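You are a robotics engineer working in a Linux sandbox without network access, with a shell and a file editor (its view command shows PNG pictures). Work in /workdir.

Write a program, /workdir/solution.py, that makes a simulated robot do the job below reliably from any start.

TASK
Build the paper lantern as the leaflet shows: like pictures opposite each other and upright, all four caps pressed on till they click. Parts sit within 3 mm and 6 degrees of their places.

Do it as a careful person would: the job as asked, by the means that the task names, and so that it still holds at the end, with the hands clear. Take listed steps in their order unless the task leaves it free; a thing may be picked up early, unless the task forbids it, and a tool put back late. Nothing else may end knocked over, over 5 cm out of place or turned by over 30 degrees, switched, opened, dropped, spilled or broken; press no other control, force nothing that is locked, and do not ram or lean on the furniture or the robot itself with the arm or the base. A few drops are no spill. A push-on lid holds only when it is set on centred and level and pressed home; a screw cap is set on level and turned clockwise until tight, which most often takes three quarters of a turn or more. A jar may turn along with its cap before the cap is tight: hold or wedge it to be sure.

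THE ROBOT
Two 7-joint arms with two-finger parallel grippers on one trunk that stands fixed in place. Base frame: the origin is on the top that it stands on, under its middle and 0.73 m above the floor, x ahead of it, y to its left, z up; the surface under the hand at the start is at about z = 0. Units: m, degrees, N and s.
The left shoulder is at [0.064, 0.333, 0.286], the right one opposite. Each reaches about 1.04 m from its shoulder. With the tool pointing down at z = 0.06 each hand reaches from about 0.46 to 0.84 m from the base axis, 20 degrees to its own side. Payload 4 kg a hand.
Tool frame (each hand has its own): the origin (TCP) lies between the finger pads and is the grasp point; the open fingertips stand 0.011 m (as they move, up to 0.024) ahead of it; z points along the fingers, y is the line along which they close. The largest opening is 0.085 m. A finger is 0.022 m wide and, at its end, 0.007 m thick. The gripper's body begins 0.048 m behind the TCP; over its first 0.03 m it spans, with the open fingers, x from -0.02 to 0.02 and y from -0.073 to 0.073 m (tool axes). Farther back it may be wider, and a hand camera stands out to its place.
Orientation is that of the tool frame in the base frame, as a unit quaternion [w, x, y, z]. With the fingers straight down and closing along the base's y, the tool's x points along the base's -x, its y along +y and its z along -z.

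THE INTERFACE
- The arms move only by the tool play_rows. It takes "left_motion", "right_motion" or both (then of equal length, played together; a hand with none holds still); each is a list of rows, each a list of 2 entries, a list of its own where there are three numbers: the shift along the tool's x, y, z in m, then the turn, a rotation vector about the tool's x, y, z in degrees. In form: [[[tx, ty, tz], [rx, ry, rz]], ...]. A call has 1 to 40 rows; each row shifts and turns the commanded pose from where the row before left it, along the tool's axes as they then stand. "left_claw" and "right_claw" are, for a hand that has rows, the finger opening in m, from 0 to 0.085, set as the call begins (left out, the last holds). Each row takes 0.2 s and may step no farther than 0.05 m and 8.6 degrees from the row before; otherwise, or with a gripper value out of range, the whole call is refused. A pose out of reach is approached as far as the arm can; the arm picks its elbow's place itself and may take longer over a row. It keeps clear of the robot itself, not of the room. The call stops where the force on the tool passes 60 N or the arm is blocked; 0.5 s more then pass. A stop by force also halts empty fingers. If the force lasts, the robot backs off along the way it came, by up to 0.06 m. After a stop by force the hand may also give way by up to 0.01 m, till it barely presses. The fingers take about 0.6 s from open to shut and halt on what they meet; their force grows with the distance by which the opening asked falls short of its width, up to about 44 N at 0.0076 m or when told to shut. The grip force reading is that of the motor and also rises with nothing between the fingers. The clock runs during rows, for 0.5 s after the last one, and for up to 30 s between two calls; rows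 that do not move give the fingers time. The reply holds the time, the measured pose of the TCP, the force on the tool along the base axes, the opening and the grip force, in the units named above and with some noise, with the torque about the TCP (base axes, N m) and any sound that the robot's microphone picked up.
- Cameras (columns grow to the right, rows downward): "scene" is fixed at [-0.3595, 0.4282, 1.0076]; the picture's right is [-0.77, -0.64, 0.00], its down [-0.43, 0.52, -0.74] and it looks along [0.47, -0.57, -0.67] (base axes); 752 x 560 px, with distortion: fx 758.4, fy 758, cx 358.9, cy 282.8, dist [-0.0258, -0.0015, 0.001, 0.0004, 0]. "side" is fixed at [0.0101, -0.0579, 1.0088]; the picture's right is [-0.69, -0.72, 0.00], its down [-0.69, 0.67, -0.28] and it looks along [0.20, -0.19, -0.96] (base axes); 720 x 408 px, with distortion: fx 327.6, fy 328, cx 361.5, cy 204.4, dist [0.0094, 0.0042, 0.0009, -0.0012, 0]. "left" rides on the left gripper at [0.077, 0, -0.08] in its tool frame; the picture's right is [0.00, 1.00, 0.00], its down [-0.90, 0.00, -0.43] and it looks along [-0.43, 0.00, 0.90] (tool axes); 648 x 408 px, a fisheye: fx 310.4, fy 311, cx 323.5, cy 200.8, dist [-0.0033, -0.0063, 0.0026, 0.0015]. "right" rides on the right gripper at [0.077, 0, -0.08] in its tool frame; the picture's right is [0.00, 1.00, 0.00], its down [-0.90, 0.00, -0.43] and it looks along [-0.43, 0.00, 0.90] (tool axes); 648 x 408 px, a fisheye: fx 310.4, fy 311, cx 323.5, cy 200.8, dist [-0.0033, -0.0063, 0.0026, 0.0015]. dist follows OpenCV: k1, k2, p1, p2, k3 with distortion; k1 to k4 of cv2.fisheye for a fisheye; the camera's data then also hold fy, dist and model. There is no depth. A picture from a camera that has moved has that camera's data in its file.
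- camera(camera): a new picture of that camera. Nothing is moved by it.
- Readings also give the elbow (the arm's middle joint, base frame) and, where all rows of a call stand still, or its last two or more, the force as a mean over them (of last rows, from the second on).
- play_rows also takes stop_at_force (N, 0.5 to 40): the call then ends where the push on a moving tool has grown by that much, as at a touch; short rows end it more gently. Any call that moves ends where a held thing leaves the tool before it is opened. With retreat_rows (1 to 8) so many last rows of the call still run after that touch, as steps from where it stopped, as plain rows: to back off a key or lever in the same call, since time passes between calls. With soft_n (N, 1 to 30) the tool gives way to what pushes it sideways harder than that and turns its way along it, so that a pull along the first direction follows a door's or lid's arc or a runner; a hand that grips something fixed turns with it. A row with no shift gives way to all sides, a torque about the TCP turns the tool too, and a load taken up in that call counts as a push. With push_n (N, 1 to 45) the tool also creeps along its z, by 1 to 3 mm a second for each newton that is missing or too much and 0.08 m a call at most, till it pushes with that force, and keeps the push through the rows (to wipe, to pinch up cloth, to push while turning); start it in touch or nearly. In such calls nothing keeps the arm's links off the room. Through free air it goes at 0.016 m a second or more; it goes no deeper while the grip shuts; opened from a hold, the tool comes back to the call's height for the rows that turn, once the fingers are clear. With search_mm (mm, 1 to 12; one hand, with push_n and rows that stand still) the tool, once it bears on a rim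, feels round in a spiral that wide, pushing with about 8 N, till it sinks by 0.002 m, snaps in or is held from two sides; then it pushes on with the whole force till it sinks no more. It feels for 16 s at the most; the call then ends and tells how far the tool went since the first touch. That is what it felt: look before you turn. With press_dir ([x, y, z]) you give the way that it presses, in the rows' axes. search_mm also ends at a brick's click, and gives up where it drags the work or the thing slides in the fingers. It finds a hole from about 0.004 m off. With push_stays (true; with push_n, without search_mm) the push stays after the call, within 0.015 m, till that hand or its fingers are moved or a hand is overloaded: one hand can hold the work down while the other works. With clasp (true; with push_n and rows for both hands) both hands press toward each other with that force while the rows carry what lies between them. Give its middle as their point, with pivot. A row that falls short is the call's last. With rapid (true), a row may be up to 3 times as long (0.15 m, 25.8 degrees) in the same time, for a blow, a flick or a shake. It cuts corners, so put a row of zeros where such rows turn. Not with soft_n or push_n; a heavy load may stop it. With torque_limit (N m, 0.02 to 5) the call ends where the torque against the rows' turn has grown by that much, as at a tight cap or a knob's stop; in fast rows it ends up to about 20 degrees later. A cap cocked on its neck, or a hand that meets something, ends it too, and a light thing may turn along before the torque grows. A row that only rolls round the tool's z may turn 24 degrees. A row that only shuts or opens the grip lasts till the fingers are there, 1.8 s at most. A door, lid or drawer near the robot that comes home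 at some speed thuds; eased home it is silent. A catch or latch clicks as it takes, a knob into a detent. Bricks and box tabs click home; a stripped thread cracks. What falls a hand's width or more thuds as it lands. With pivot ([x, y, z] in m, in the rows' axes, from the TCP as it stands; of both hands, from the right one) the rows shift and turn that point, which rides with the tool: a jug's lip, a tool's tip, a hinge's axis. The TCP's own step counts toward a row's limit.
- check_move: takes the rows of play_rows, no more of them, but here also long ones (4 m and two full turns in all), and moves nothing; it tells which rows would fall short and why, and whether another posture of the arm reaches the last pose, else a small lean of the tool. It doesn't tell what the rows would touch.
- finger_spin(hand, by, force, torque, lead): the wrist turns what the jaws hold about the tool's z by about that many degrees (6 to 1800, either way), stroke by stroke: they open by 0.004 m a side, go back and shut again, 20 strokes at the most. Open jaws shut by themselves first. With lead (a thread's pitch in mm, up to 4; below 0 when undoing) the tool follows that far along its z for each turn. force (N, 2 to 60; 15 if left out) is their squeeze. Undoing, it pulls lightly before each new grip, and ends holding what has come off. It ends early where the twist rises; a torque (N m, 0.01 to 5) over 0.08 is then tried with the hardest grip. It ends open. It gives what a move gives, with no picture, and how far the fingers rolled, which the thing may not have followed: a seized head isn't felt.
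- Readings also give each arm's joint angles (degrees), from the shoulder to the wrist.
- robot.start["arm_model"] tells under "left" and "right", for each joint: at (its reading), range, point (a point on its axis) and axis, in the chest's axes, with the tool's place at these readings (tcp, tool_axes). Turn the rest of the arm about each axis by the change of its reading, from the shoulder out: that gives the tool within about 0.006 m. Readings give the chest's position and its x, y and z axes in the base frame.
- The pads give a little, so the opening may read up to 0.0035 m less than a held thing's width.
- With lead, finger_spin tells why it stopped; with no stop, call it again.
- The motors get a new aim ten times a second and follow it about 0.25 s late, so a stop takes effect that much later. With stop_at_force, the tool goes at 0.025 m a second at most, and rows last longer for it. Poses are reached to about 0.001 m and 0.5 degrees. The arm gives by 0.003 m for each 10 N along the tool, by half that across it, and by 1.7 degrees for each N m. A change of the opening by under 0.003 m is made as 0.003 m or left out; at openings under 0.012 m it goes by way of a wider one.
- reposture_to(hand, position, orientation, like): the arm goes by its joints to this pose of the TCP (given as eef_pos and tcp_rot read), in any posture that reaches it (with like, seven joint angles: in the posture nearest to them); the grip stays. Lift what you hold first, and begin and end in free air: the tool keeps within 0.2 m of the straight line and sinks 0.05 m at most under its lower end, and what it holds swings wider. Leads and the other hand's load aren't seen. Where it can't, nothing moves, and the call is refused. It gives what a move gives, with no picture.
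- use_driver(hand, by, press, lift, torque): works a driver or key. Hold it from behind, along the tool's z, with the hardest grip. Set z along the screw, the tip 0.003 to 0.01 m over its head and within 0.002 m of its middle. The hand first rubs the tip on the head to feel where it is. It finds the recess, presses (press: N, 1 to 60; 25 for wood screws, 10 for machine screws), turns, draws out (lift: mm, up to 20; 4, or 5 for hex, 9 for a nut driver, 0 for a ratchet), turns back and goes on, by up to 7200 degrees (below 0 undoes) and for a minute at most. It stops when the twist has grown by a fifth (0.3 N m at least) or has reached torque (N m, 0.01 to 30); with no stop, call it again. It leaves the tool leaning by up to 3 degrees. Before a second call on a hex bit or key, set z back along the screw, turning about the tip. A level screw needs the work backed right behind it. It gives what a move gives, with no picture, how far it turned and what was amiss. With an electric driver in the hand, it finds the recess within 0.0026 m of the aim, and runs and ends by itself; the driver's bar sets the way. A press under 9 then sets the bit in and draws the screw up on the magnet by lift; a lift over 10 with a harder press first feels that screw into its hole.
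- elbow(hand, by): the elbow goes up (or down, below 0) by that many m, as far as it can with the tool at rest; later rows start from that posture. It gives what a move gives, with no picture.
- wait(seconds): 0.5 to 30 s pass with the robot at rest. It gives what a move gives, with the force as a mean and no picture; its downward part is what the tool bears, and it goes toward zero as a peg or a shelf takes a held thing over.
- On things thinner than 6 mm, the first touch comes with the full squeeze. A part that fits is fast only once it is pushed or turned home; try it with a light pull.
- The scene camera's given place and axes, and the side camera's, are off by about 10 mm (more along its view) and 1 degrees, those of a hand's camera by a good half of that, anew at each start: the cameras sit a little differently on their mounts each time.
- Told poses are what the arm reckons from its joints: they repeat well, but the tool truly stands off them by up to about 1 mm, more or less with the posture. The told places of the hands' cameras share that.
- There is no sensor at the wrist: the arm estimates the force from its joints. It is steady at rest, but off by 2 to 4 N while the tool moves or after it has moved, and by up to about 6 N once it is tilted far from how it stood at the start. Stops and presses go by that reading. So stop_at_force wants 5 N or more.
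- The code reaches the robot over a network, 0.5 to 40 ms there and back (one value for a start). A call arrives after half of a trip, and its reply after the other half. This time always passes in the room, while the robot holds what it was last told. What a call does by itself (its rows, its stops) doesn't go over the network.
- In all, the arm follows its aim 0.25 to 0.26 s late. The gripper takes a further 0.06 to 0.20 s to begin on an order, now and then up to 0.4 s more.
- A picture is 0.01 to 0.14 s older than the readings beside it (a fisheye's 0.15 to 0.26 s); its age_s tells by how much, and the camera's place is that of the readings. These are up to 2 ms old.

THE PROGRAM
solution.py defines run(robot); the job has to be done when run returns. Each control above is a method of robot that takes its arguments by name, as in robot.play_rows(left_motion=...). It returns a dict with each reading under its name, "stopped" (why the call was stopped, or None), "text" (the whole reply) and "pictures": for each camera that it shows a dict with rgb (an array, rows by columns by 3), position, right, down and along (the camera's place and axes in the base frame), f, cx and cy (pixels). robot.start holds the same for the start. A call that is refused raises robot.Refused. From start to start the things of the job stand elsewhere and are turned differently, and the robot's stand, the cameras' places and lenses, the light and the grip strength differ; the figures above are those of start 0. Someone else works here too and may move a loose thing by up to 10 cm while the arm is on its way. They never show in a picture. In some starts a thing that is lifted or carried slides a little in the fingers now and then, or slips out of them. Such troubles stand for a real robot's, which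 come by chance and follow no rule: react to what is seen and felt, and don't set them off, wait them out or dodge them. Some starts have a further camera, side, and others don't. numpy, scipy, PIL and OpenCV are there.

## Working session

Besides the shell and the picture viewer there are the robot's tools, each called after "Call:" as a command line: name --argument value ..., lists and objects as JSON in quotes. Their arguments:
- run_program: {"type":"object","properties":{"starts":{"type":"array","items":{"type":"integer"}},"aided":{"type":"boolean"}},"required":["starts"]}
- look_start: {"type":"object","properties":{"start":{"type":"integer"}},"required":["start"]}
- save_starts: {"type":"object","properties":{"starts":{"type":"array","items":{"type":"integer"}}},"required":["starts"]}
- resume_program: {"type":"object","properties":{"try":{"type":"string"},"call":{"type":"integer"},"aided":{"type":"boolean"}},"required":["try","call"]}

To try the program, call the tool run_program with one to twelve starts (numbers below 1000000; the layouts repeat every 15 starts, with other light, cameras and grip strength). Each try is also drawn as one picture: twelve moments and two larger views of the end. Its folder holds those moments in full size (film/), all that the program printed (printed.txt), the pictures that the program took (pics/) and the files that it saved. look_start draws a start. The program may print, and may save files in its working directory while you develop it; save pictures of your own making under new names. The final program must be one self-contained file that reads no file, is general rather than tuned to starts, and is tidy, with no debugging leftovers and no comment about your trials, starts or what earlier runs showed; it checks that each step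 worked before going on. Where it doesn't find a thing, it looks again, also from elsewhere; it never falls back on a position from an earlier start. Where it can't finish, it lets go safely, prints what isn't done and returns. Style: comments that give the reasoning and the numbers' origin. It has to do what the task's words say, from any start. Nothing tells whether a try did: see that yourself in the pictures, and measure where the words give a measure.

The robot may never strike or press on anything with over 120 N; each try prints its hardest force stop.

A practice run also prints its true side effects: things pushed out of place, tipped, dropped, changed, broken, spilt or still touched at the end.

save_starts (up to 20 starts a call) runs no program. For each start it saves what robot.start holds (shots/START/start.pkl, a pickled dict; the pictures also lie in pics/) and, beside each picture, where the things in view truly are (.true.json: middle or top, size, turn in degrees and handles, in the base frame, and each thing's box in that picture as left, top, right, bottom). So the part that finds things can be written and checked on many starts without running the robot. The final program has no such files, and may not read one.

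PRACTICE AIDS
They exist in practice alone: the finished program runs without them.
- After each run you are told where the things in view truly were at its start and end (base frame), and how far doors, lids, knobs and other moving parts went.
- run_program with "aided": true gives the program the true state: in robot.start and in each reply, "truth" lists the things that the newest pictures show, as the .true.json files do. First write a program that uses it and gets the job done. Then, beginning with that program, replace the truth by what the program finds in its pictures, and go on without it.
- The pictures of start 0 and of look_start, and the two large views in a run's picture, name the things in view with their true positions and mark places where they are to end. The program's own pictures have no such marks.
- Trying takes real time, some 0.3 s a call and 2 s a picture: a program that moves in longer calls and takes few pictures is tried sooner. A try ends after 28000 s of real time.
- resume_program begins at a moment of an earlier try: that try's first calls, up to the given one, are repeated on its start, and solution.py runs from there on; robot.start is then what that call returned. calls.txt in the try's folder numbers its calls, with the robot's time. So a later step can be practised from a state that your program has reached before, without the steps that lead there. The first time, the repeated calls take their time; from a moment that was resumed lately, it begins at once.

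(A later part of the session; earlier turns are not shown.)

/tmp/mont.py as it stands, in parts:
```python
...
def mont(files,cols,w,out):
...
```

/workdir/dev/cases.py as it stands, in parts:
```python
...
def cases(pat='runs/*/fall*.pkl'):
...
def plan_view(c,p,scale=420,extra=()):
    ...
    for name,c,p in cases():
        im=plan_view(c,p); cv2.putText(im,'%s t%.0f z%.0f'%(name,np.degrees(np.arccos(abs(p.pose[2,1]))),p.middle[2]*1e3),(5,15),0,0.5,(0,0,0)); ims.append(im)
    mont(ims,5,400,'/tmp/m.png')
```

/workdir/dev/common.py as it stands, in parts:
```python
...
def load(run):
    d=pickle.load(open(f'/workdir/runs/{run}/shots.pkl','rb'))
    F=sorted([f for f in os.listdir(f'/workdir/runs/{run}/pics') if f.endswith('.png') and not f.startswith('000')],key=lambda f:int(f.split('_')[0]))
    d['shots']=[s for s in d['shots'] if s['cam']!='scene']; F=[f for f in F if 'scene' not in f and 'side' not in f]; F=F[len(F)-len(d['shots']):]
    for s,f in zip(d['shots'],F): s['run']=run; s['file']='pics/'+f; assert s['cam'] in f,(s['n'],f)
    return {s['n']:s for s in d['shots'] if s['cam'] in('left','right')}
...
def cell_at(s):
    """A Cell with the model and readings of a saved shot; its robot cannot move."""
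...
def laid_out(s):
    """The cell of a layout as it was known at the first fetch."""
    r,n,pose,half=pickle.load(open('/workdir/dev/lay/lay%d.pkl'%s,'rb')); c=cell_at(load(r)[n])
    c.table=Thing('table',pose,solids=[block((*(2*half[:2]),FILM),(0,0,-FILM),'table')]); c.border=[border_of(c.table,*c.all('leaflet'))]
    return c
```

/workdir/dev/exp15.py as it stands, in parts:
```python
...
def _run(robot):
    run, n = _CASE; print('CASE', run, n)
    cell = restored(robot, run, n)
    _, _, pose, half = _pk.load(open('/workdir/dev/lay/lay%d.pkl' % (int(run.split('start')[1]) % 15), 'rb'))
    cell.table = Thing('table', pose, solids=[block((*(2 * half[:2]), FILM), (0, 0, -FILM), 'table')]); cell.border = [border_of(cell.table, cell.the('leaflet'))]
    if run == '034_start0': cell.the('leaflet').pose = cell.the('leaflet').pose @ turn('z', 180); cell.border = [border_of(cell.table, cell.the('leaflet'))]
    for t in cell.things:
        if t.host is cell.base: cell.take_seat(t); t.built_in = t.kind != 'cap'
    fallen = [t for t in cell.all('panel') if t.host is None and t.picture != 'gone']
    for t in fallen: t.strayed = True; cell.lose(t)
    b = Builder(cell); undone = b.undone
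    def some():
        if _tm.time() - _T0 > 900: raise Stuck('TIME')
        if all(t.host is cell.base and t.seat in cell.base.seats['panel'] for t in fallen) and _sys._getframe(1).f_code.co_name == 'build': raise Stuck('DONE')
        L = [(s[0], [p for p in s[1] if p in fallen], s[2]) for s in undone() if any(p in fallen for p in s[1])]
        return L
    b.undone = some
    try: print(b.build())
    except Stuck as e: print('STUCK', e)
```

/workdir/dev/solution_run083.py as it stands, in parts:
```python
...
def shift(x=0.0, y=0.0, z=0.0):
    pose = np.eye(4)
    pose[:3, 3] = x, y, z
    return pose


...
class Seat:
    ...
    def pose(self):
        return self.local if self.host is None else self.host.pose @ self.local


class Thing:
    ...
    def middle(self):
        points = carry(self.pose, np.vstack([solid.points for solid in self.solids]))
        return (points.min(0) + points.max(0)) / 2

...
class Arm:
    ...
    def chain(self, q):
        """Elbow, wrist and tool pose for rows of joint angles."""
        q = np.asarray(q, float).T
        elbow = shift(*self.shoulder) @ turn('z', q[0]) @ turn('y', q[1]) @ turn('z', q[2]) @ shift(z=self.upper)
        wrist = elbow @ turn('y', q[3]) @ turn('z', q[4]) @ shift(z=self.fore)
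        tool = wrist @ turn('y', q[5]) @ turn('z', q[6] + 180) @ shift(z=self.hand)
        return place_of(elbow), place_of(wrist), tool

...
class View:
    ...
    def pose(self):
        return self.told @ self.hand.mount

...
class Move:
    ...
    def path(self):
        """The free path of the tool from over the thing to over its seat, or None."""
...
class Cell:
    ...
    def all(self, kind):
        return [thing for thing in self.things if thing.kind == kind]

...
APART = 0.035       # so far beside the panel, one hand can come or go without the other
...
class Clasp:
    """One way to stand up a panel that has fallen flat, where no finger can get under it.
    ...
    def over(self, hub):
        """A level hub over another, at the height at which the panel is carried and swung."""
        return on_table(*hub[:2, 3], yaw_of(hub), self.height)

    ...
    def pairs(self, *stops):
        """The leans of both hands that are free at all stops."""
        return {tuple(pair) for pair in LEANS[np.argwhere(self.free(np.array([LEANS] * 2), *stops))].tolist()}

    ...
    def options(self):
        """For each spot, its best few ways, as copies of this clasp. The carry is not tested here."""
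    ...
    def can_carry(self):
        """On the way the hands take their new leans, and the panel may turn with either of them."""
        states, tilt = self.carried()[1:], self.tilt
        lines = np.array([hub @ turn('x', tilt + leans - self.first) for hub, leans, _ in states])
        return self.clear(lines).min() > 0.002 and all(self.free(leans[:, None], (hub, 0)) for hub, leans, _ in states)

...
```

```bash
cd /workdir && cat src/20_arms.py; cat src/50_hands.py
```

```text
# ------------------------------------------------------------------------------ arms and free room

def fingertips(opening):
    """How far the fingertips stand ahead of the TCP: they swing on links 57 mm long."""
    return np.sqrt(0.05715 ** 2 - (opening / 2 - 0.0049) ** 2) - 0.032


def hand_balls(opening):
    """The hand and wrist as balls (x, y, z, radius) in the tool frame, drawn round their outline."""
    tip, gap, balls = fingertips(opening), opening / 2, []
    for side in (-1, 1):
        balls += [(x, side * (gap + 0.004), tip - 0.004, 0.004) for x in (-0.008, 0, 0.008)]
        balls += [(x, side * (gap + 0.007), tip - back, 0.007)
                  for x in (-0.005, 0.005) for back in (0.013, 0.024, 0.035)]
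        balls += [(x, side * (gap + out), tip - 0.05, 0.011) for x in (-0.007, 0.007) for out in (0.009, 0.022)]
        balls += [(0, side * (0.039 + 0.55 * gap), tip - 0.072, 0.016),
                  (0, side * (0.052 + 0.2 * gap), -0.075, 0.016)]
    balls += [(0, y, z, 0.021) for y in (-0.022, 0, 0.022) for z in (-0.069, -0.092)]       # palm
    balls += [(0, 0, z, 0.043) for z in (-0.128, -0.165, -0.2, -0.24, -0.28)]               # body and wrist
    balls += [(0.083, 0, -0.1, 0.022), (0.055, 0, -0.118, 0.012)]                           # camera
    balls += [(-0.043, 0, -0.104, 0.025)]                                                   # box opposite
    balls += [(0.058, y, -0.157, 0.022) for y in (-0.03, 0, 0.03)]                          # wrist module
    return np.array(balls)


def gap_to_rod(points, start, end, radius):
    """Distance of points (..., n, 3) from a rod with round ends (..., 3)."""
    start, along = start[..., None, :], (end - start)[..., None, :]
    share = np.clip(((points - start) * along).sum(-1) / (along ** 2).sum(-1), 0, 1)
    return length(points - start - share[..., None] * along) - radius


def gaps_to(things, points, radii, far=0.04, table=True):
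    """Distance of balls from the things and the table; exact up to far."""
    flat, radii = points.reshape(-1, 3), np.broadcast_to(radii, points.shape[:-1]).ravel()
    low = np.flatnonzero(flat[:, 2] - radii < 0.3 + far)
    gaps = flat[:, 2] - radii if table else np.full(len(flat), far)
    for thing in things:
        near = low[length(flat[low] - thing.place) < thing.radius + radii[low] + far]
        for solid in thing.solids if len(near) else ():
            if not solid.mark:
                local = np.abs(carry(inverse(thing.pose @ solid.frame), flat[near]))
                if solid.round:
                    local[:, 0], local[:, 1] = np.hypot(local[:, 0], local[:, 1]), -1
                out = local - solid.half
                gap = length(np.maximum(out, 0)) + np.minimum(out.max(1), 0) - radii[near]
                gaps[near] = np.minimum(gaps[near], gap)
    return gaps.reshape(points.shape[:-1])


class Arm:
    """Shoulder, elbow and wrist of one arm. Angles count about +z and +y of the upright arm."""

    THICK = 0.055       # radius that takes in the links and their joint housings

    def __init__(self, model, chest):
        points, axes = np.array(model['point']) + chest, np.array(model['axis'])
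        self.shoulder = np.array([points[0, 0], points[0, 1], points[1, 2]])
        self.foot = self.shoulder * (1, 1, 0)
        links = np.diff([self.foot, points[1], points[3], points[5], np.array(model['tcp']) + chest], axis=0)
        self.upper, self.fore, self.hand = length(links[1:])
        self.signs = np.ones(7)
        self.signs[::2] = np.sign((axes[::2] * links).sum(1))
        self.low, self.high = np.array(model['range']).T

    def chain(self, q):
        """Elbow, wrist and tool pose for rows of joint angles."""
        q = np.asarray(q, float).T
        elbow = shift(*self.shoulder) @ turn('z', q[0]) @ turn('y', q[1]) @ turn('z', q[2]) @ shift(z=self.upper)
        wrist = elbow @ turn('y', q[3]) @ turn('z', q[4]) @ shift(z=self.fore)
        tool = wrist @ turn('y', q[5]) @ turn('z', q[6] + 180) @ shift(z=self.hand)
        return place_of(elbow), place_of(wrist), tool

    def solve(self, tool):
        """Joint angles with the elbow straight up; out of reach, the elbow comes out stretched."""
        x, y, z = np.moveaxis(place_of(tool) - self.hand * tool[..., :3, 2] - self.shoulder, -1, 0)
        span = x * x + y * y + z * z - self.upper ** 2 - self.fore ** 2
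        bend = np.arccos(np.clip(span / (2 * self.upper * self.fore), -1, 1))
        lean = (np.arctan2(np.hypot(x, y), z)
                - np.arctan2(self.fore * np.sin(bend), self.upper + self.fore * np.cos(bend)))
        swing = np.arctan2(y, x)
        m = turn('y', -np.degrees(lean + bend)) @ turn('z', -np.degrees(swing)) @ tool @ turn('z', 180)
        return np.degrees(np.stack([swing, lean, 0 * lean, bend, np.arctan2(m[..., 1, 2], m[..., 0, 2]),
                                    np.arccos(np.clip(m[..., 2, 2], -1, 1)),
                                    np.arctan2(m[..., 2, 1], -m[..., 2, 0])], -1))

    def slack(self, q):
        """Degrees left to the nearest limit, after a reserve for the arm's own choice of elbow.

        A stretched elbow or wrist counts as a limit too: rows do not get through there.
        """
        low = np.maximum(self.low + (10, 5, 0, 0, 0, 0, 12), (-180, -180, -180, 15, -100, 15, -180))
        high = np.minimum(self.high - (10, 5, 0, 3, 0, 3, 12), (180, 180, 180, 180, 100, 180, 180))
        return np.minimum(q - low, high - q).min(-1)

    def balls(self, q, tool_balls):
        """Centres (..., n, 3) and radii of hand, wrist, forearm and upper arm, in that order."""
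        elbow, wrist, tool = self.chain(q)
        links = [wrist + (elbow - wrist) * t for t in np.linspace(0, 1, 6)]
        links += [elbow + (self.shoulder - elbow) * t for t in np.linspace(0, 1, 9)[1:-1]]
        return (np.concatenate([carry(tool, tool_balls[:, :3]), np.stack(links, -2)], -2),
                np.r_[tool_balls[:, 3], np.full(len(links), self.THICK)])


class Room:
    """What one arm has to keep clear of: the table, the things on it, the mast and both arms."""

    MAST = [(np.array([0, 0, 0.0]), np.array([0, 0, 0.05]), 0.055),           # clamp between the arms
            (np.array([0, 0, 0.08]), np.array([-0.22, 0, 1.0]), 0.03)]        # the mast leans back
    ROBOT_GAP = 0.01        # the arm's own guard wants more room than its outline takes

    def __init__(self, arm, things, other_arm, other_q):
        self.arm, self.things = arm, things
        elbow, wrist, tool = other_arm.chain(other_q)
        self.rods = self.MAST + [(other_arm.foot, other_arm.shoulder, Arm.THICK),
                                 (other_arm.shoulder, elbow, Arm.THICK), (elbow, wrist, Arm.THICK),
                                 (wrist, place_of(tool) - 0.05 * tool[:3, 2], 0.09)]

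    def clearance(self, q, tool_balls):
        """Least distance of the arm from anything, for rows of joint angles.

        Parts far from the fingertips are known less well, so they are taken up to 8 mm larger.
        """
        arm, n = self.arm, len(tool_balls)
        points, radii = arm.balls(q.reshape(-1, 7), tool_balls)
        radii = radii + np.clip(0.25 * (radii - 0.008), 0, 0.008)
        gap = gaps_to(self.things, points, radii).min(-1)
        for start, end, radius in self.rods:
            gap = np.minimum(gap, (gap_to_rod(points, start, end, radius + self.ROBOT_GAP) - radii).min(-1))
        own = gap_to_rod(points[:, :n], arm.foot, arm.shoulder, 0.048)
        own = np.minimum(own, gap_to_rod(points[:, :n], arm.shoulder, points[:, n + 5], Arm.THICK))
        return np.minimum(gap, (own - radii[:n]).min(-1)).reshape(q.shape[:-1])

    def allows(self, poses, tool_balls, margin):
        """For a stack of tool poses: whether each is within reach and clear by margin."""
        q = self.arm.solve(poses)
        good = self.arm.slack(q) > 0
        if good.any():
            good[good] = self.clearance(q[good], tool_balls) > margin
        return good

    def route(self, start, end, tool_balls, load, margin=0.015):
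        """A free path between two sets of joint angles, as legs of tool poses, or None.

        Legs are straight in joint space, which keeps them within the limits and bends them round
        the arm's own foot. Where an end lies closer to something than margin, the margin grows
        from there along the way.
        """
        arm, ends = self.arm, np.array([start, end])
        at_ends = np.minimum(self.clearance(ends, tool_balls), margin) - 0.001
        end_places = place_of(arm.chain(ends)[2])

        def free(q):
            away = length(place_of(arm.chain(q)[2])[:, None] - end_places) + 0.002 * np.abs(q[:, 6:] - ends[:, 6])
            return self.clearance(q, tool_balls) > np.minimum(margin, (at_ends + 0.15 * away).min(1))

        ways = itertools.chain(self.low_ways(start, end, tool_balls) if load else (),
                               self.detours(start, end), self.rambles(start, end, free))
        for base in (thing for thing in self.things if thing.kind == 'base' and load and load.kind == 'cap'):
            ways = self.round_lantern(ways, base.place)
        for stops in ways:
            legs = [self.leg(a, b) for a, b in zip(stops, stops[1:])]
            q = np.vstack(legs)
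            if free(q[::4]).all() and free(q).all():
                return [arm.chain(leg)[2] for leg in legs]
        return None

    def moved(self, q, by):
        """The posture with the tool shifted."""
        via = self.arm.solve(shift(*by) @ self.arm.chain(q)[2])
        via[6] = q[6] + wrap(via[6] - q[6])
        return via

    def lifted(self, q, height, out=0):
        """The posture with the tool at another height, and farther from the shoulder by out."""
        place = place_of(self.arm.chain(q)[2])
        return self.moved(q, unit((place - self.arm.shoulder) * (1, 1, 0)) * out + (0, 0, height - place[2]))

    def low_ways(self, start, end, tool_balls):
        """A load that has to go up goes along first and rises last, so that it does not fall far if it falls."""
        low, high = self.arm.chain([start, end])[2][:, 2, 3]
        for share, lift in itertools.product((0.8, 0.65, 0.5, 0.35), (0.025, 0.05)) if high > low + 0.1 else ():
            vias = np.array([self.lifted(start + share * (end - start), height) for height in (low + lift, high)])
            if (self.arm.slack(vias) > 0).all() and self.clearance(vias.mean(0), tool_balls) > 0.03:
                yield start, self.lifted(start, low + lift), *vias, end

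    def round_lantern(self, ways, middle):
        """A cap that fell into the lantern could not be got out, so a path over it is first tried bent round it."""
        for stops in ways:
            for number in range(1, len(stops)):
                q = self.leg(stops[number - 1], stops[number])
                off = (place_of(self.arm.chain(q)[2]) - middle) * (1, 1, 0)
                q, off = q[length(off).argmin()], off[length(off).argmin()]
                for out in (0.09, -0.09) if length(off) < 0.055 else ():
                    via = self.moved(q, out * unit(off) - off + (0, 0, 0.02))
                    if self.arm.slack(via) > 0:
                        yield *stops[:number], via, *stops[number:]
            yield stops

    def detours(self, start, end):
        """Plain paths as lists of stops: straight first, then lifted and bent outward more and more."""
        arm = self.arm

        def lifted(q, height, out=0):
            return self.lifted(q, max(height, arm.chain(q)[2][2, 3]), out)

        yield start, end
        for height in np.arange(min(arm.chain(q)[2][2, 3] for q in (start, end)), 0.56, 0.035):
            first, last = lifted(start, height), lifted(end, height)
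            choices = [[first], [last], [first, last]]
            for out in (0, 0.08, -0.08, 0.16, -0.16):
                half = lifted((start + end) / 2, height, out)
                choices += [[half], [first, half, last]]
            yield from ([start, *vias, end] for vias in choices if all(arm.slack(via) > 0 for via in vias))

    def rambles(self, start, end, free):
        """A path for tight places: trees grow from both ends toward chance postures until they meet."""
        chance, weights = np.random.default_rng(0), np.array([1, 1, 0, 1, 0.5, 0.5, 0.2])
        trees = [[[start]], [[end]]]            # each branch lists its stops from the root on

        def grow(tree, aim):
            branch = min(tree, key=lambda stops: length((stops[-1] - aim) * weights))
            leg = self.leg(branch[-1], aim)
            reached = np.argmin(np.r_[free(leg[1:]), False])
            tree += [branch + [leg[n]] for n in {reached // 2, reached} if n]
            return branch + [leg[reached]], reached == len(leg) - 1

        for count in range(400):
            aim = start + (end - start) * chance.uniform() + chance.normal(0, 1, 7) * (20, 0, 0, 0, 10, 0, 25)
            aim[1], aim[3] = chance.uniform(-25, 55), 144 - abs(chance.normal(0, 40))
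            aim[5] = 180 - aim[1] - aim[3] + chance.normal(10, 25)      # fingers roughly down
            if self.arm.slack(aim) > 0:
                one = grow(trees[count % 2], aim)[0]
                other, met = grow(trees[1 - count % 2], one[-1])
                if met:
                    stops, short = (one + other[::-1] if count % 2 == 0 else other + one[::-1]), [0]
                    while short[-1] < len(stops) - 1:
                        short.append(next((n for n in range(len(stops) - 1, short[-1], -1)
                                           if free(self.leg(stops[short[-1]], stops[n])).all()), short[-1] + 1))
                    yield [stops[n] for n in short]

    def leg(self, start, end):
        """Joint angles from start to end, about 15 mm or 5 degrees of the tool apart."""
        tool = self.arm.chain(np.linspace(start, end, 5))[2]
        count = max(length(np.diff(place_of(tool), axis=0)).sum() / 0.015, np.abs(end - start).max() / 5)
        return np.linspace(start, end, int(count) + 2)


# ----------------------------------------------------------------------------------------- moving

STILL = [[0, 0, 0], [0, 0, 0]]
FULLY_OPEN = 0.085
CAMERA = (0.077, 0, -0.08)      # in the tool frame


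def spaced(poses, pace, twist=8.0):
    """Poses along a path, evenly spaced at no more than pace and twist, without its start."""
    steps = np.array([step_between(a, b) for a, b in zip(poses, poses[1:])])
    effort = np.maximum(length(steps[:, :3]) / pace, np.degrees(length(steps[:, 3:])) / twist) + 1e-9
    marks = np.r_[0, np.cumsum(effort)]
    at = np.interp(np.linspace(0, marks[-1], int(marks[-1]) + 2)[1:], marks, np.arange(len(marks)))
    whole = np.minimum(at.astype(int), len(steps) - 1)
    return [poses[i] @ nudge(steps[i] * share) for i, share in zip(whole, at - whole)]


def rows_through(poses):
    steps = [step_between(a, b) for a, b in zip(poses, poses[1:])]
    return [[step[:3].tolist(), np.degrees(step[3:]).tolist()] for step in steps]


class Hand:
    """One arm with its gripper and camera."""

    def __init__(self, cell, side):
        self.cell, self.side = cell, side
        self.arm = Arm(cell.robot.start['arm_model'][side], np.array(cell.robot.start['chest position']))
        self.outward = np.sign(self.arm.foot[1])
        self.mount, self.doubt = np.eye(4), 0.008       # the camera's error, and what may be left of it
        self.held = self.grip = None                    # the thing in the fingers, the tool's pose in its frame
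        self.gripped = None                             # the opening at which the fingers shut on it
        self.barred = []                                # tool poses that the arm has failed to take

    def reading(self, name):
        return self.cell.readings[f'{self.side}_{name}']

    @property
    def tool(self):
        pose = shift(*self.reading('eef_pos'))
        pose[:3, :3] = Rotation.from_quat(np.roll(self.reading('tcp_rot'), -1)).as_matrix()
        return pose

    @property
    def pads(self):
        """The frame in which a held part can slide and turn: y is the closing line, z as steep as can be."""
        pads = self.tool @ shift(z=0.011)
        return pads @ turn('y', np.degrees(np.arctan2(pads[2, 0], pads[2, 2])))

    @property
    def joints(self):
        return np.array(self.reading('joint angles')) * self.arm.signs

    @property
    def other(self):
        return next(hand for hand in self.cell.hands if hand is not self)

    def avoids(self, tool):
        return any(near(tool, barred, 0.008, 12) for barred in self.barred)

    def raised(self, swing, roll=0.0):
        """A posture with the fingers 0.45 m up, well over the leaflet, the tallest thing."""
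        return np.array([swing, 5, 0, 75, 0, 100, roll], float)

    @property
    def parked(self):
        return self.raised(75 * self.outward)

    def room(self, without=(), planning=False):
        """This arm's surroundings; for planning ahead, the other arm counts as parked."""
        things = [thing for thing in self.cell.things if thing is not self.held and thing not in without]
        other = self.other.parked if planning else self.other.joints
        return Room(self.arm, [*things, *self.cell.fences.values(), *self.cell.border], self.other.arm, other)

    def tool_balls(self, opening=None):
        """The hand with what it holds, its fingers both as they stand and at another opening."""
        balls = [hand_balls(gap) for gap in (self.reading('opening'), opening) if gap is not None]
        return np.vstack(balls + ([] if self.held is None else [held_balls(self.held, self.grip)]))

    def balls(self):
        """The whole arm as it stands."""
        own = hand_balls(self.reading('opening'))
        points, radii = self.arm.balls(self.joints, own)
        points[:len(own)] = carry(self.tool, own[:, :3])
        column = np.c_[np.linspace(self.arm.foot, self.arm.shoulder, 9), np.full(9, 0.048)]
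        return np.vstack([np.c_[points, radii], column])

    def look(self):
        picture = self.cell.robot.camera(camera=self.side)['pictures'][self.side]
        mast = [np.c_[np.linspace(a, b, 30), np.full(30, radius)] for a, b, radius in Room.MAST]
        return View(picture, self, np.vstack([self.balls(), self.other.balls(), *mast]))

    # -------------------------------------------------------------------------------- rows

    def command(self, control, **arguments):
        """Makes a call that moves this hand and tells whether it was stopped. A held thing has to be there still."""
        stopped = self.cell.call(control, **arguments)['stopped'] or ''
        if self.held is not None:
            self.held.pose = self.tool @ inverse(self.grip)
            if 'left the tool' in stopped or not self.holds(self.held):
                thing, self.held = self.held, None
                self.cell.lose(thing)
                raise Trouble(f'the {thing.kind} slipped out of the {self.side} hand')
        return bool(stopped)

    def play(self, rows, opening=None, **guards):
        """Plays rows and tells whether they were stopped."""
        claw = {} if opening is None else {f'{self.side}_claw': float(np.clip(opening, 0, FULLY_OPEN))}
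        return any(self.command('play_rows', **{f'{self.side}_motion': rows[first:first + 40]}, **claw, **guards)
                   for first in range(0, len(rows), 40))

    def holds(self, thing):
        """The pads give by up to 3.5 mm, and the motor must be pressing."""
        width = HANDLING[thing.kind].width
        return max(0.0008, width - 0.005) < self.reading('opening') < width + 0.004 and self.reading('grasp_force') > 6

    def set_fingers(self, opening):
        self.play([STILL] * 2, opening)

    def grasp(self, thing, grip):
        """Shuts the fingers on a thing, which then sits midway between them."""
        self.play([STILL] * 4, 0)
        if not self.holds(thing):
            raise Trouble(f'the fingers did not get hold of the {thing.kind}')
        self.held, self.grip, self.gripped, thing.seat = thing, grip, self.reading('opening'), None

    def straight(self, target, pace=0.03):
        if self.play(rows_through([self.tool, *spaced([self.tool, target], pace)])):
            raise Trouble(f'the {self.side} hand was stopped: {self.cell.readings["stopped"]}')

    def settle(self, target):
        """Goes to a pose close by, and takes out what the joints' friction leaves over."""
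        for _ in range(4):
            if not near(self.tool, target, 0.00035, 0.25):
                self.straight(target, 0.015)
        if not near(self.tool, target, 0.002, 1.5):
            raise OutOfReach(f'the {self.side} hand does not come to its place')

    def feel(self, target, force):
        """Goes toward a pose slowly, and tells whether it was stopped by a touch."""
        return self.play(rows_through([self.tool, *spaced([self.tool, target], 0.005)]), stop_at_force=force)

    def creep(self, target, force):
        """Goes down in steps of 1.5 mm, and tells whether it met something.

        The force is read at rest, where it is good to 1 N, so this feels a far lighter touch.
        """
        forces = []
        for row in rows_through([self.tool, *spaced([self.tool, target], 0.0015)]):
            self.play([row, STILL, STILL])
            forces.append(self.reading('contact_force')[2])
            if forces[-1] - np.median(forces) > force:
                return True
        return False

    def can_follow(self, poses):
        """Asks the robot whether it can take the tool through these poses from where it is."""
        poses = [self.tool, *poses]
        reply = self.cell.robot.check_move(**{f'{self.side}_motion': rows_through(poses)})
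        return 'every row is in reach' in reply['text']

    # -------------------------------------------------------------------------------- paths

    def posture(self):
        """The elbow-up posture for the tool's present pose, its roll counted as the wrist stands."""
        q = self.arm.solve(self.tool)
        q[6] = self.joints[6] + wrap(q[6] - self.joints[6])
        return q

    def lift_elbow(self):
        """In rows the arm may let its elbow sink to one side, where the paths leave no room for it."""
        if self.reading('elbow')[2] < self.arm.chain(self.posture())[0][2] - 0.025:
            self.command('elbow', hand=self.side, by=0.4)

    def travel(self, target, opening=None):
        """Takes the tool to a pose along a free path; the fingers open or shut on the way."""
        self.lift_elbow()
        legs = self.room().route(self.posture(), self.arm.solve(target), self.tool_balls(opening), self.held)
        if legs is None or self.avoids(target):
            raise OutOfReach(f'no free path for the {self.side} hand')
        legs[0][0], legs[-1][-1] = self.tool, target
        if not self.can_follow(thinned(np.vstack(legs))):
            raise OutOfReach(f'the {self.side} arm cannot follow its path')
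        # The motors lag, so the tool rests for a row between legs rather than cut the corner.
        pace = 0.045 if self.held is None else 0.03
        rows = [row for leg in legs for row in rows_through([leg[0], *spaced(leg, pace)]) + [STILL]]
        # Within 14 rows the elbow sinks by about 0.15 m at most, which leaves it over the leaflet.
        for stretch in np.array_split(np.array(rows, float), -(-len(rows) // 14)):
            if self.play(stretch.tolist(), opening):
                break
            self.lift_elbow()
        if self.cell.readings['stopped'] or not near(self.tool, target, 0.012, 6):
            self.barred.append(target)
            self.cell.doubted = place_of(self.tool)
            raise Trouble(f'the {self.side} hand did not arrive: {self.cell.readings["stopped"]}')

    def reposture(self, q):
        """Goes by the joints to a raised posture; this undoes the drift of the elbow in rows.

        The tool may leave the straight line by 0.2 m only, so a long swing is made in parts.
        """
        self.rise()
        start = self.raised(*self.posture()[[0, 6]])
        for stop in np.linspace(start, q, int(abs(q[0] - start[0]) // 75) + 2)[1:]:
            tool = self.arm.chain(stop)[2]
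            self.command('reposture_to', hand=self.side, position=place_of(tool).tolist(),
                         orientation=np.roll(Rotation.from_matrix(tool[:3, :3]).as_quat(), 1).tolist(),
                         like=(stop * self.arm.signs).tolist())

    def rise(self):
        """Takes the hand up to where it may move by its joints, as that can sink by 0.05 m."""
        if carry(self.tool, self.tool_balls()[:, :3])[:, 2].min() > 0.33 and lean_of(self.tool) < 35:
            return
        q = self.posture()
        for swing, roll in itertools.product((0, -25, 25), (q[6], 0.7 * q[6])):
            try:
                return self.travel(self.arm.chain(self.raised(np.clip(q[0] + swing, -150, 150), roll))[2])
            except OutOfReach:
                continue
        self.straight(shift(z=max(0.03, 0.37 - self.tool[2, 3])) @ self.tool)

    def park(self):
        """Takes the arm out of the other's way, unless that one stands in its way."""
        try:
            if np.abs(self.joints - self.parked).max() > 10:
                self.reposture(self.parked)
        except OutOfReach:
            with contextlib.suppress(OutOfReach):
                self.travel(self.arm.chain(self.parked)[2])

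    def go(self, target, opening=None, alone=True):
        """Takes the tool to a pose, by way of a fresh posture if the present one does not serve.

        To work alone, it first has the other arm make room.
        """
        if alone:
            self.other.park()
        if self.held is not None or abs(self.joints[2]) < 45:
            with contextlib.suppress(OutOfReach):
                return self.travel(target, opening)
        q = self.arm.solve(target)
        self.reposture(self.raised(np.clip(q[0] * self.outward, -70, 150) * self.outward, q[6]))
        self.travel(target, opening)

    def aims(self, target, distances, roll=None):
        """Tool poses that aim the fingers at a point, and how awkward each is; the first distance is the best."""
        grid = np.array([(s, b, r, d) for s in (0, 12, 24, 36, 48) for b in (ROUND if s else [0])
                         for r in ROUND for d in distances], float)
        back = np.tile(np.eye(4), (len(grid), 1, 1))
        back[:, 2, 3] = -grid[:, 3]
        poses = shift(*target) @ turn('z', grid[:, 1]) @ turn('y', grid[:, 0]) @ turn('z', grid[:, 2]) @ DOWN @ back
        q = self.arm.solve(poses)
        costs = 0.15 * grid[:, 0] + 30 * (grid[:, 3] / distances[0] - 1) + np.maximum(0, 10 - self.arm.slack(q))
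        costs += 0.03 * np.abs(q[:, 6] - self.joints[6]) if roll is None else 0.4 * np.abs(q[:, 6] - roll)
        return poses, costs

    def aim_at(self, target, distance, opening, slant=0.0, bearing=0.0, roll=None):
        """Aims the fingers at a point and tells whether the hand got there. They point straight down
        as nearly as the arm can, or else the camera looks from slant degrees toward bearing.
        """
        poses, costs = self.aims(target, (distance, 1.4 * distance), roll)
        wished = (turn('z', bearing) @ turn('y', slant))[:3, 2]
        sight = unit(carry(poses, [CAMERA if slant else (0, 0, 0)])[:, 0] - target)
        poses = poses[np.argsort(costs + np.degrees(np.arccos(np.clip(sight @ wished, -1, 1))))]
        for pose in poses[self.room(planning=True).allows(poses, self.tool_balls(opening), 0.02)][:6]:
            try:
                self.go(pose, opening)
                return True
            except OutOfReach:
                continue
        return False

    def view_of(self, target, distance, slant=0.0, bearing=0.0, roll=None):
        """A picture of a point, or None."""
        if self.aim_at(target, distance, FULLY_OPEN if self.held is None else None, slant, bearing, roll):
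            return self.steady_look()
        return None

    def view_of_face(self, panel):
        """A picture of either face of a panel that the other hand holds, or None. The hand then goes back.

        It keeps to paths that it can retrace, as a swing by the joints might leave it behind the other arm.
        """
        start, (poses, costs) = self.tool, self.aims(panel.middle, (0.2, 0.28, 0.38, 0.5))
        facing = np.abs(unit(carry(poses, [CAMERA])[:, 0] - panel.middle) @ panel.pose[:3, 1])
        costs += np.degrees(np.arccos(facing)) + 40 * length(place_of(poses - start))
        poses = poses[[number for number in np.argsort(costs) if facing[number] > 0.4]]
        for pose in poses[self.room().allows(poses, self.tool_balls(), 0.015)][:16:4]:
            try:
                self.travel(pose)
            except OutOfReach:
                continue
            view = self.steady_look()
            with contextlib.suppress(OutOfReach):
                self.travel(start)
            self.park()
            return view
        return None

    def steady_look(self):
        """A picture is up to 0.26 s older than its pose, so the arm first comes to rest."""
        self.play([STILL])
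        return self.look()


def thinned(poses, count=30):
    """No more than count poses of a path, its end among them."""
    return list(poses[np.unique(np.linspace(0, len(poses) - 1, count + 1).round().astype(int))[1:]])
```

```bash
cd /workdir && cat > dev/why2.py <<'EOF'
import sys; sys.path.insert(0,'dev')
from cases import *
from collections import Counter
def real():
    for run in ('024_start3','026_start61','032_start2000','032_start2001','082_start3009','082_start3010','082_start3011','082_start3012','082_start3015'):
        S=load(run); ns=list(S); c=cell_at(S[ns[-1]]); l=laid_out(int(run.split('start')[1])%15); c.table,c.border=l.table,l.border
        for h in c.hands: h.held=None
        P=[p for p in c.all('panel') if p.strayed]
        if P: yield run,c,P[0]
if __name__=='__main__':
    part=int(sys.argv[1]); ims=[]
    for i,(name,c,p) in enumerate(itertools.chain(real(),cases())):
        if i%2!=part: continue
        t0=time.time(); out=[]
        for yaw,inset in ((0,0.02),(90,0.02),(-90,0.02),(0,0.04)):
            nf=nl=no=nc=0
            for way in itertools.product((20,12),(0.15,0.23),(0,180)):
                k=Clasp(c,p,yaw,inset,*way); high=k.over(k.hub)
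                f=k.pairs(*((shift(z=z)@k.hub,0.004) for z in (0.003,0.05)),(high,0),(high,APART)); nf=max(nf,len([1 for q in f if max(map(abs,q))<=50]))
                if f:
                    O=list(k.options()); no+=len(O); nc+=any(o.can_carry() for o in sorted(O,key=lambda o:o.cost)[:10])
            out.append((nf,no,nc))
        print(name,'t%.0f z%.0f'%(np.degrees(np.arccos(min(1,abs(p.pose[2,1])))),p.middle[2]*1e3),p.middle[:2],out,'%.0fs'%(time.time()-t0),flush=True)
EOF
export OPENBLAS_NUM_THREADS=1; (timeout 550 python dev/why2.py 0 > /tmp/w0.txt 2>&1 & timeout 550 python dev/why2.py 1 > /tmp/w1.txt 2>&1; wait); cat /tmp/w0.txt /tmp/w1.txt
cat > /tmp/pv.py <<'EOF'
import sys; sys.path.insert(0,'/workdir/dev')
from why2 import *
ims=[]
for name,c,p in itertools.chain(real(),cases()):
    im=plan_view(c,p); cv2.putText(im,'%s t%.0f z%.0f'%(name,np.degrees(np.arccos(min(1,abs(p.pose[2,1])))),p.middle[2]*1e3),(5,15),0,0.5,(0,0,0)); ims.append(im)
mont(ims,7,280,'/tmp/m.png')
EOF
python /tmp/pv.py
```

```text
024_start3 t1 z3 [ 0.535 -0.155] [(1, 20, 2), (16, 87, 3), (0, 0, 0), (0, 0, 0)] 8s
032_start2000 t19 z20 [0.214 0.23 ] [(0, 0, 0), (0, 0, 0), (0, 0, 0), (0, 0, 0)] 0s
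082_start3009 t0 z3 [ 0.551 -0.223] [(0, 0, 0), (0, 0, 0), (0, 0, 0), (0, 0, 0)] 0s
082_start3011 t0 z3 [ 0.589 -0.281] [(4, 22, 0), (0, 0, 0), (0, 0, 0), (4, 14, 0)] 4s
082_start3015 t0 z3 [0.344 0.184] [(10, 18, 0), (0, 0, 0), (16, 28, 0), (7, 12, 0)] 15s
start30011 t10 z19 [0.332 0.003] [(10, 91, 0), (3, 59, 4), (0, 0, 0), (12, 72, 0)] 27s
start30013 t6 z9 [ 0.038 -0.628] [(0, 0, 0), (0, 0, 0), (0, 0, 0), (0, 0, 0)] 0s
start30021 t1 z4 [ 0.15  -0.014] [(15, 16, 0), (0, 0, 0), (0, 0, 0), (9, 11, 0)] 12s
start30030 t0 z3 [ 0.617 -0.153] [(7, 51, 0), (9, 21, 0), (1, 19, 2), (12, 43, 2)] 17s
start30040 t14 z19 [-0.022 -0.203] [(0, 0, 0), (0, 0, 0), (0, 0, 0), (0, 0, 0)] 0s
start30060 t1 z4 [ 0.335 -0.228] [(0, 0, 0), (0, 0, 0), (0, 0, 0), (0, 0, 0)] 1s
start30070 t90 z52 [0.145 0.21 ] [(0, 0, 0), (0, 0, 0), (0, 0, 0), (0, 0, 0)] 0s
start30072 t0 z3 [0.088 0.185] [(2, 49, 0), (0, 0, 0), (0, 0, 0), (3, 27, 0)] 10s
start30074 t1 z9 [0.138 0.176] [(0, 0, 0), (0, 0, 0), (0, 0, 0), (3, 42, 1)] 4s
026_start61 t12 z17 [ 0.272 -0.015] [(4, 59, 0), (0, 0, 0), (0, 0, 0), (7, 41, 0)] 17s
032_start2001 t0 z3 [ 0.557 -0.098] [(10, 43, 2), (3, 10, 0), (12, 51, 4), (10, 29, 1)] 14s
082_start3010 t2 z31 [0.216 0.021] [(0, 0, 0), (0, 0, 0), (0, 0, 0), (0, 0, 0)] 0s
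082_start3012 t39 z42 [ 0.447 -0.179] [(2, 14, 0), (0, 0, 0), (0, 0, 0), (4, 10, 0)] 7s
start30010 t10 z41 [0.366 0.143] [(9, 31, 2), (0, 0, 0), (0, 0, 0), (12, 13, 0)] 12s
start30012 t1 z32 [0.347 0.144] [(31, 86, 2), (0, 0, 0), (20, 10, 0), (31, 61, 2)] 23s
start30020 t71 z73 [0.249 0.209] [(0, 0, 0), (0, 0, 0), (0, 0, 0), (0, 0, 0)] 0s
start30022 t2 z31 [0.24  0.214] [(0, 0, 0), (0, 0, 0), (0, 0, 0), (0, 0, 0)] 0s
start30031 t3 z7 [ 0.552 -0.126] [(0, 0, 0), (18, 54, 0), (8, 55, 6), (0, 0, 0)] 15s
start30041 t0 z3 [0.314 0.15 ] [(8, 13, 1), (8, 23, 5), (12, 8, 0), (8, 7, 0)] 19s
start30061 t11 z19 [0.51  0.004] [(0, 0, 0), (0, 0, 0), (20, 10, 0), (5, 24, 0)] 4s
start30071 t0 z3 [0.334 0.132] [(1, 16, 2), (0, 0, 0), (0, 0, 0), (3, 7, 0)] 6s
start30073 t0 z27 [ 0.241 -0.191] [(3, 58, 0), (18, 18, 0), (8, 45, 0), (6, 42, 2)] 17s
```

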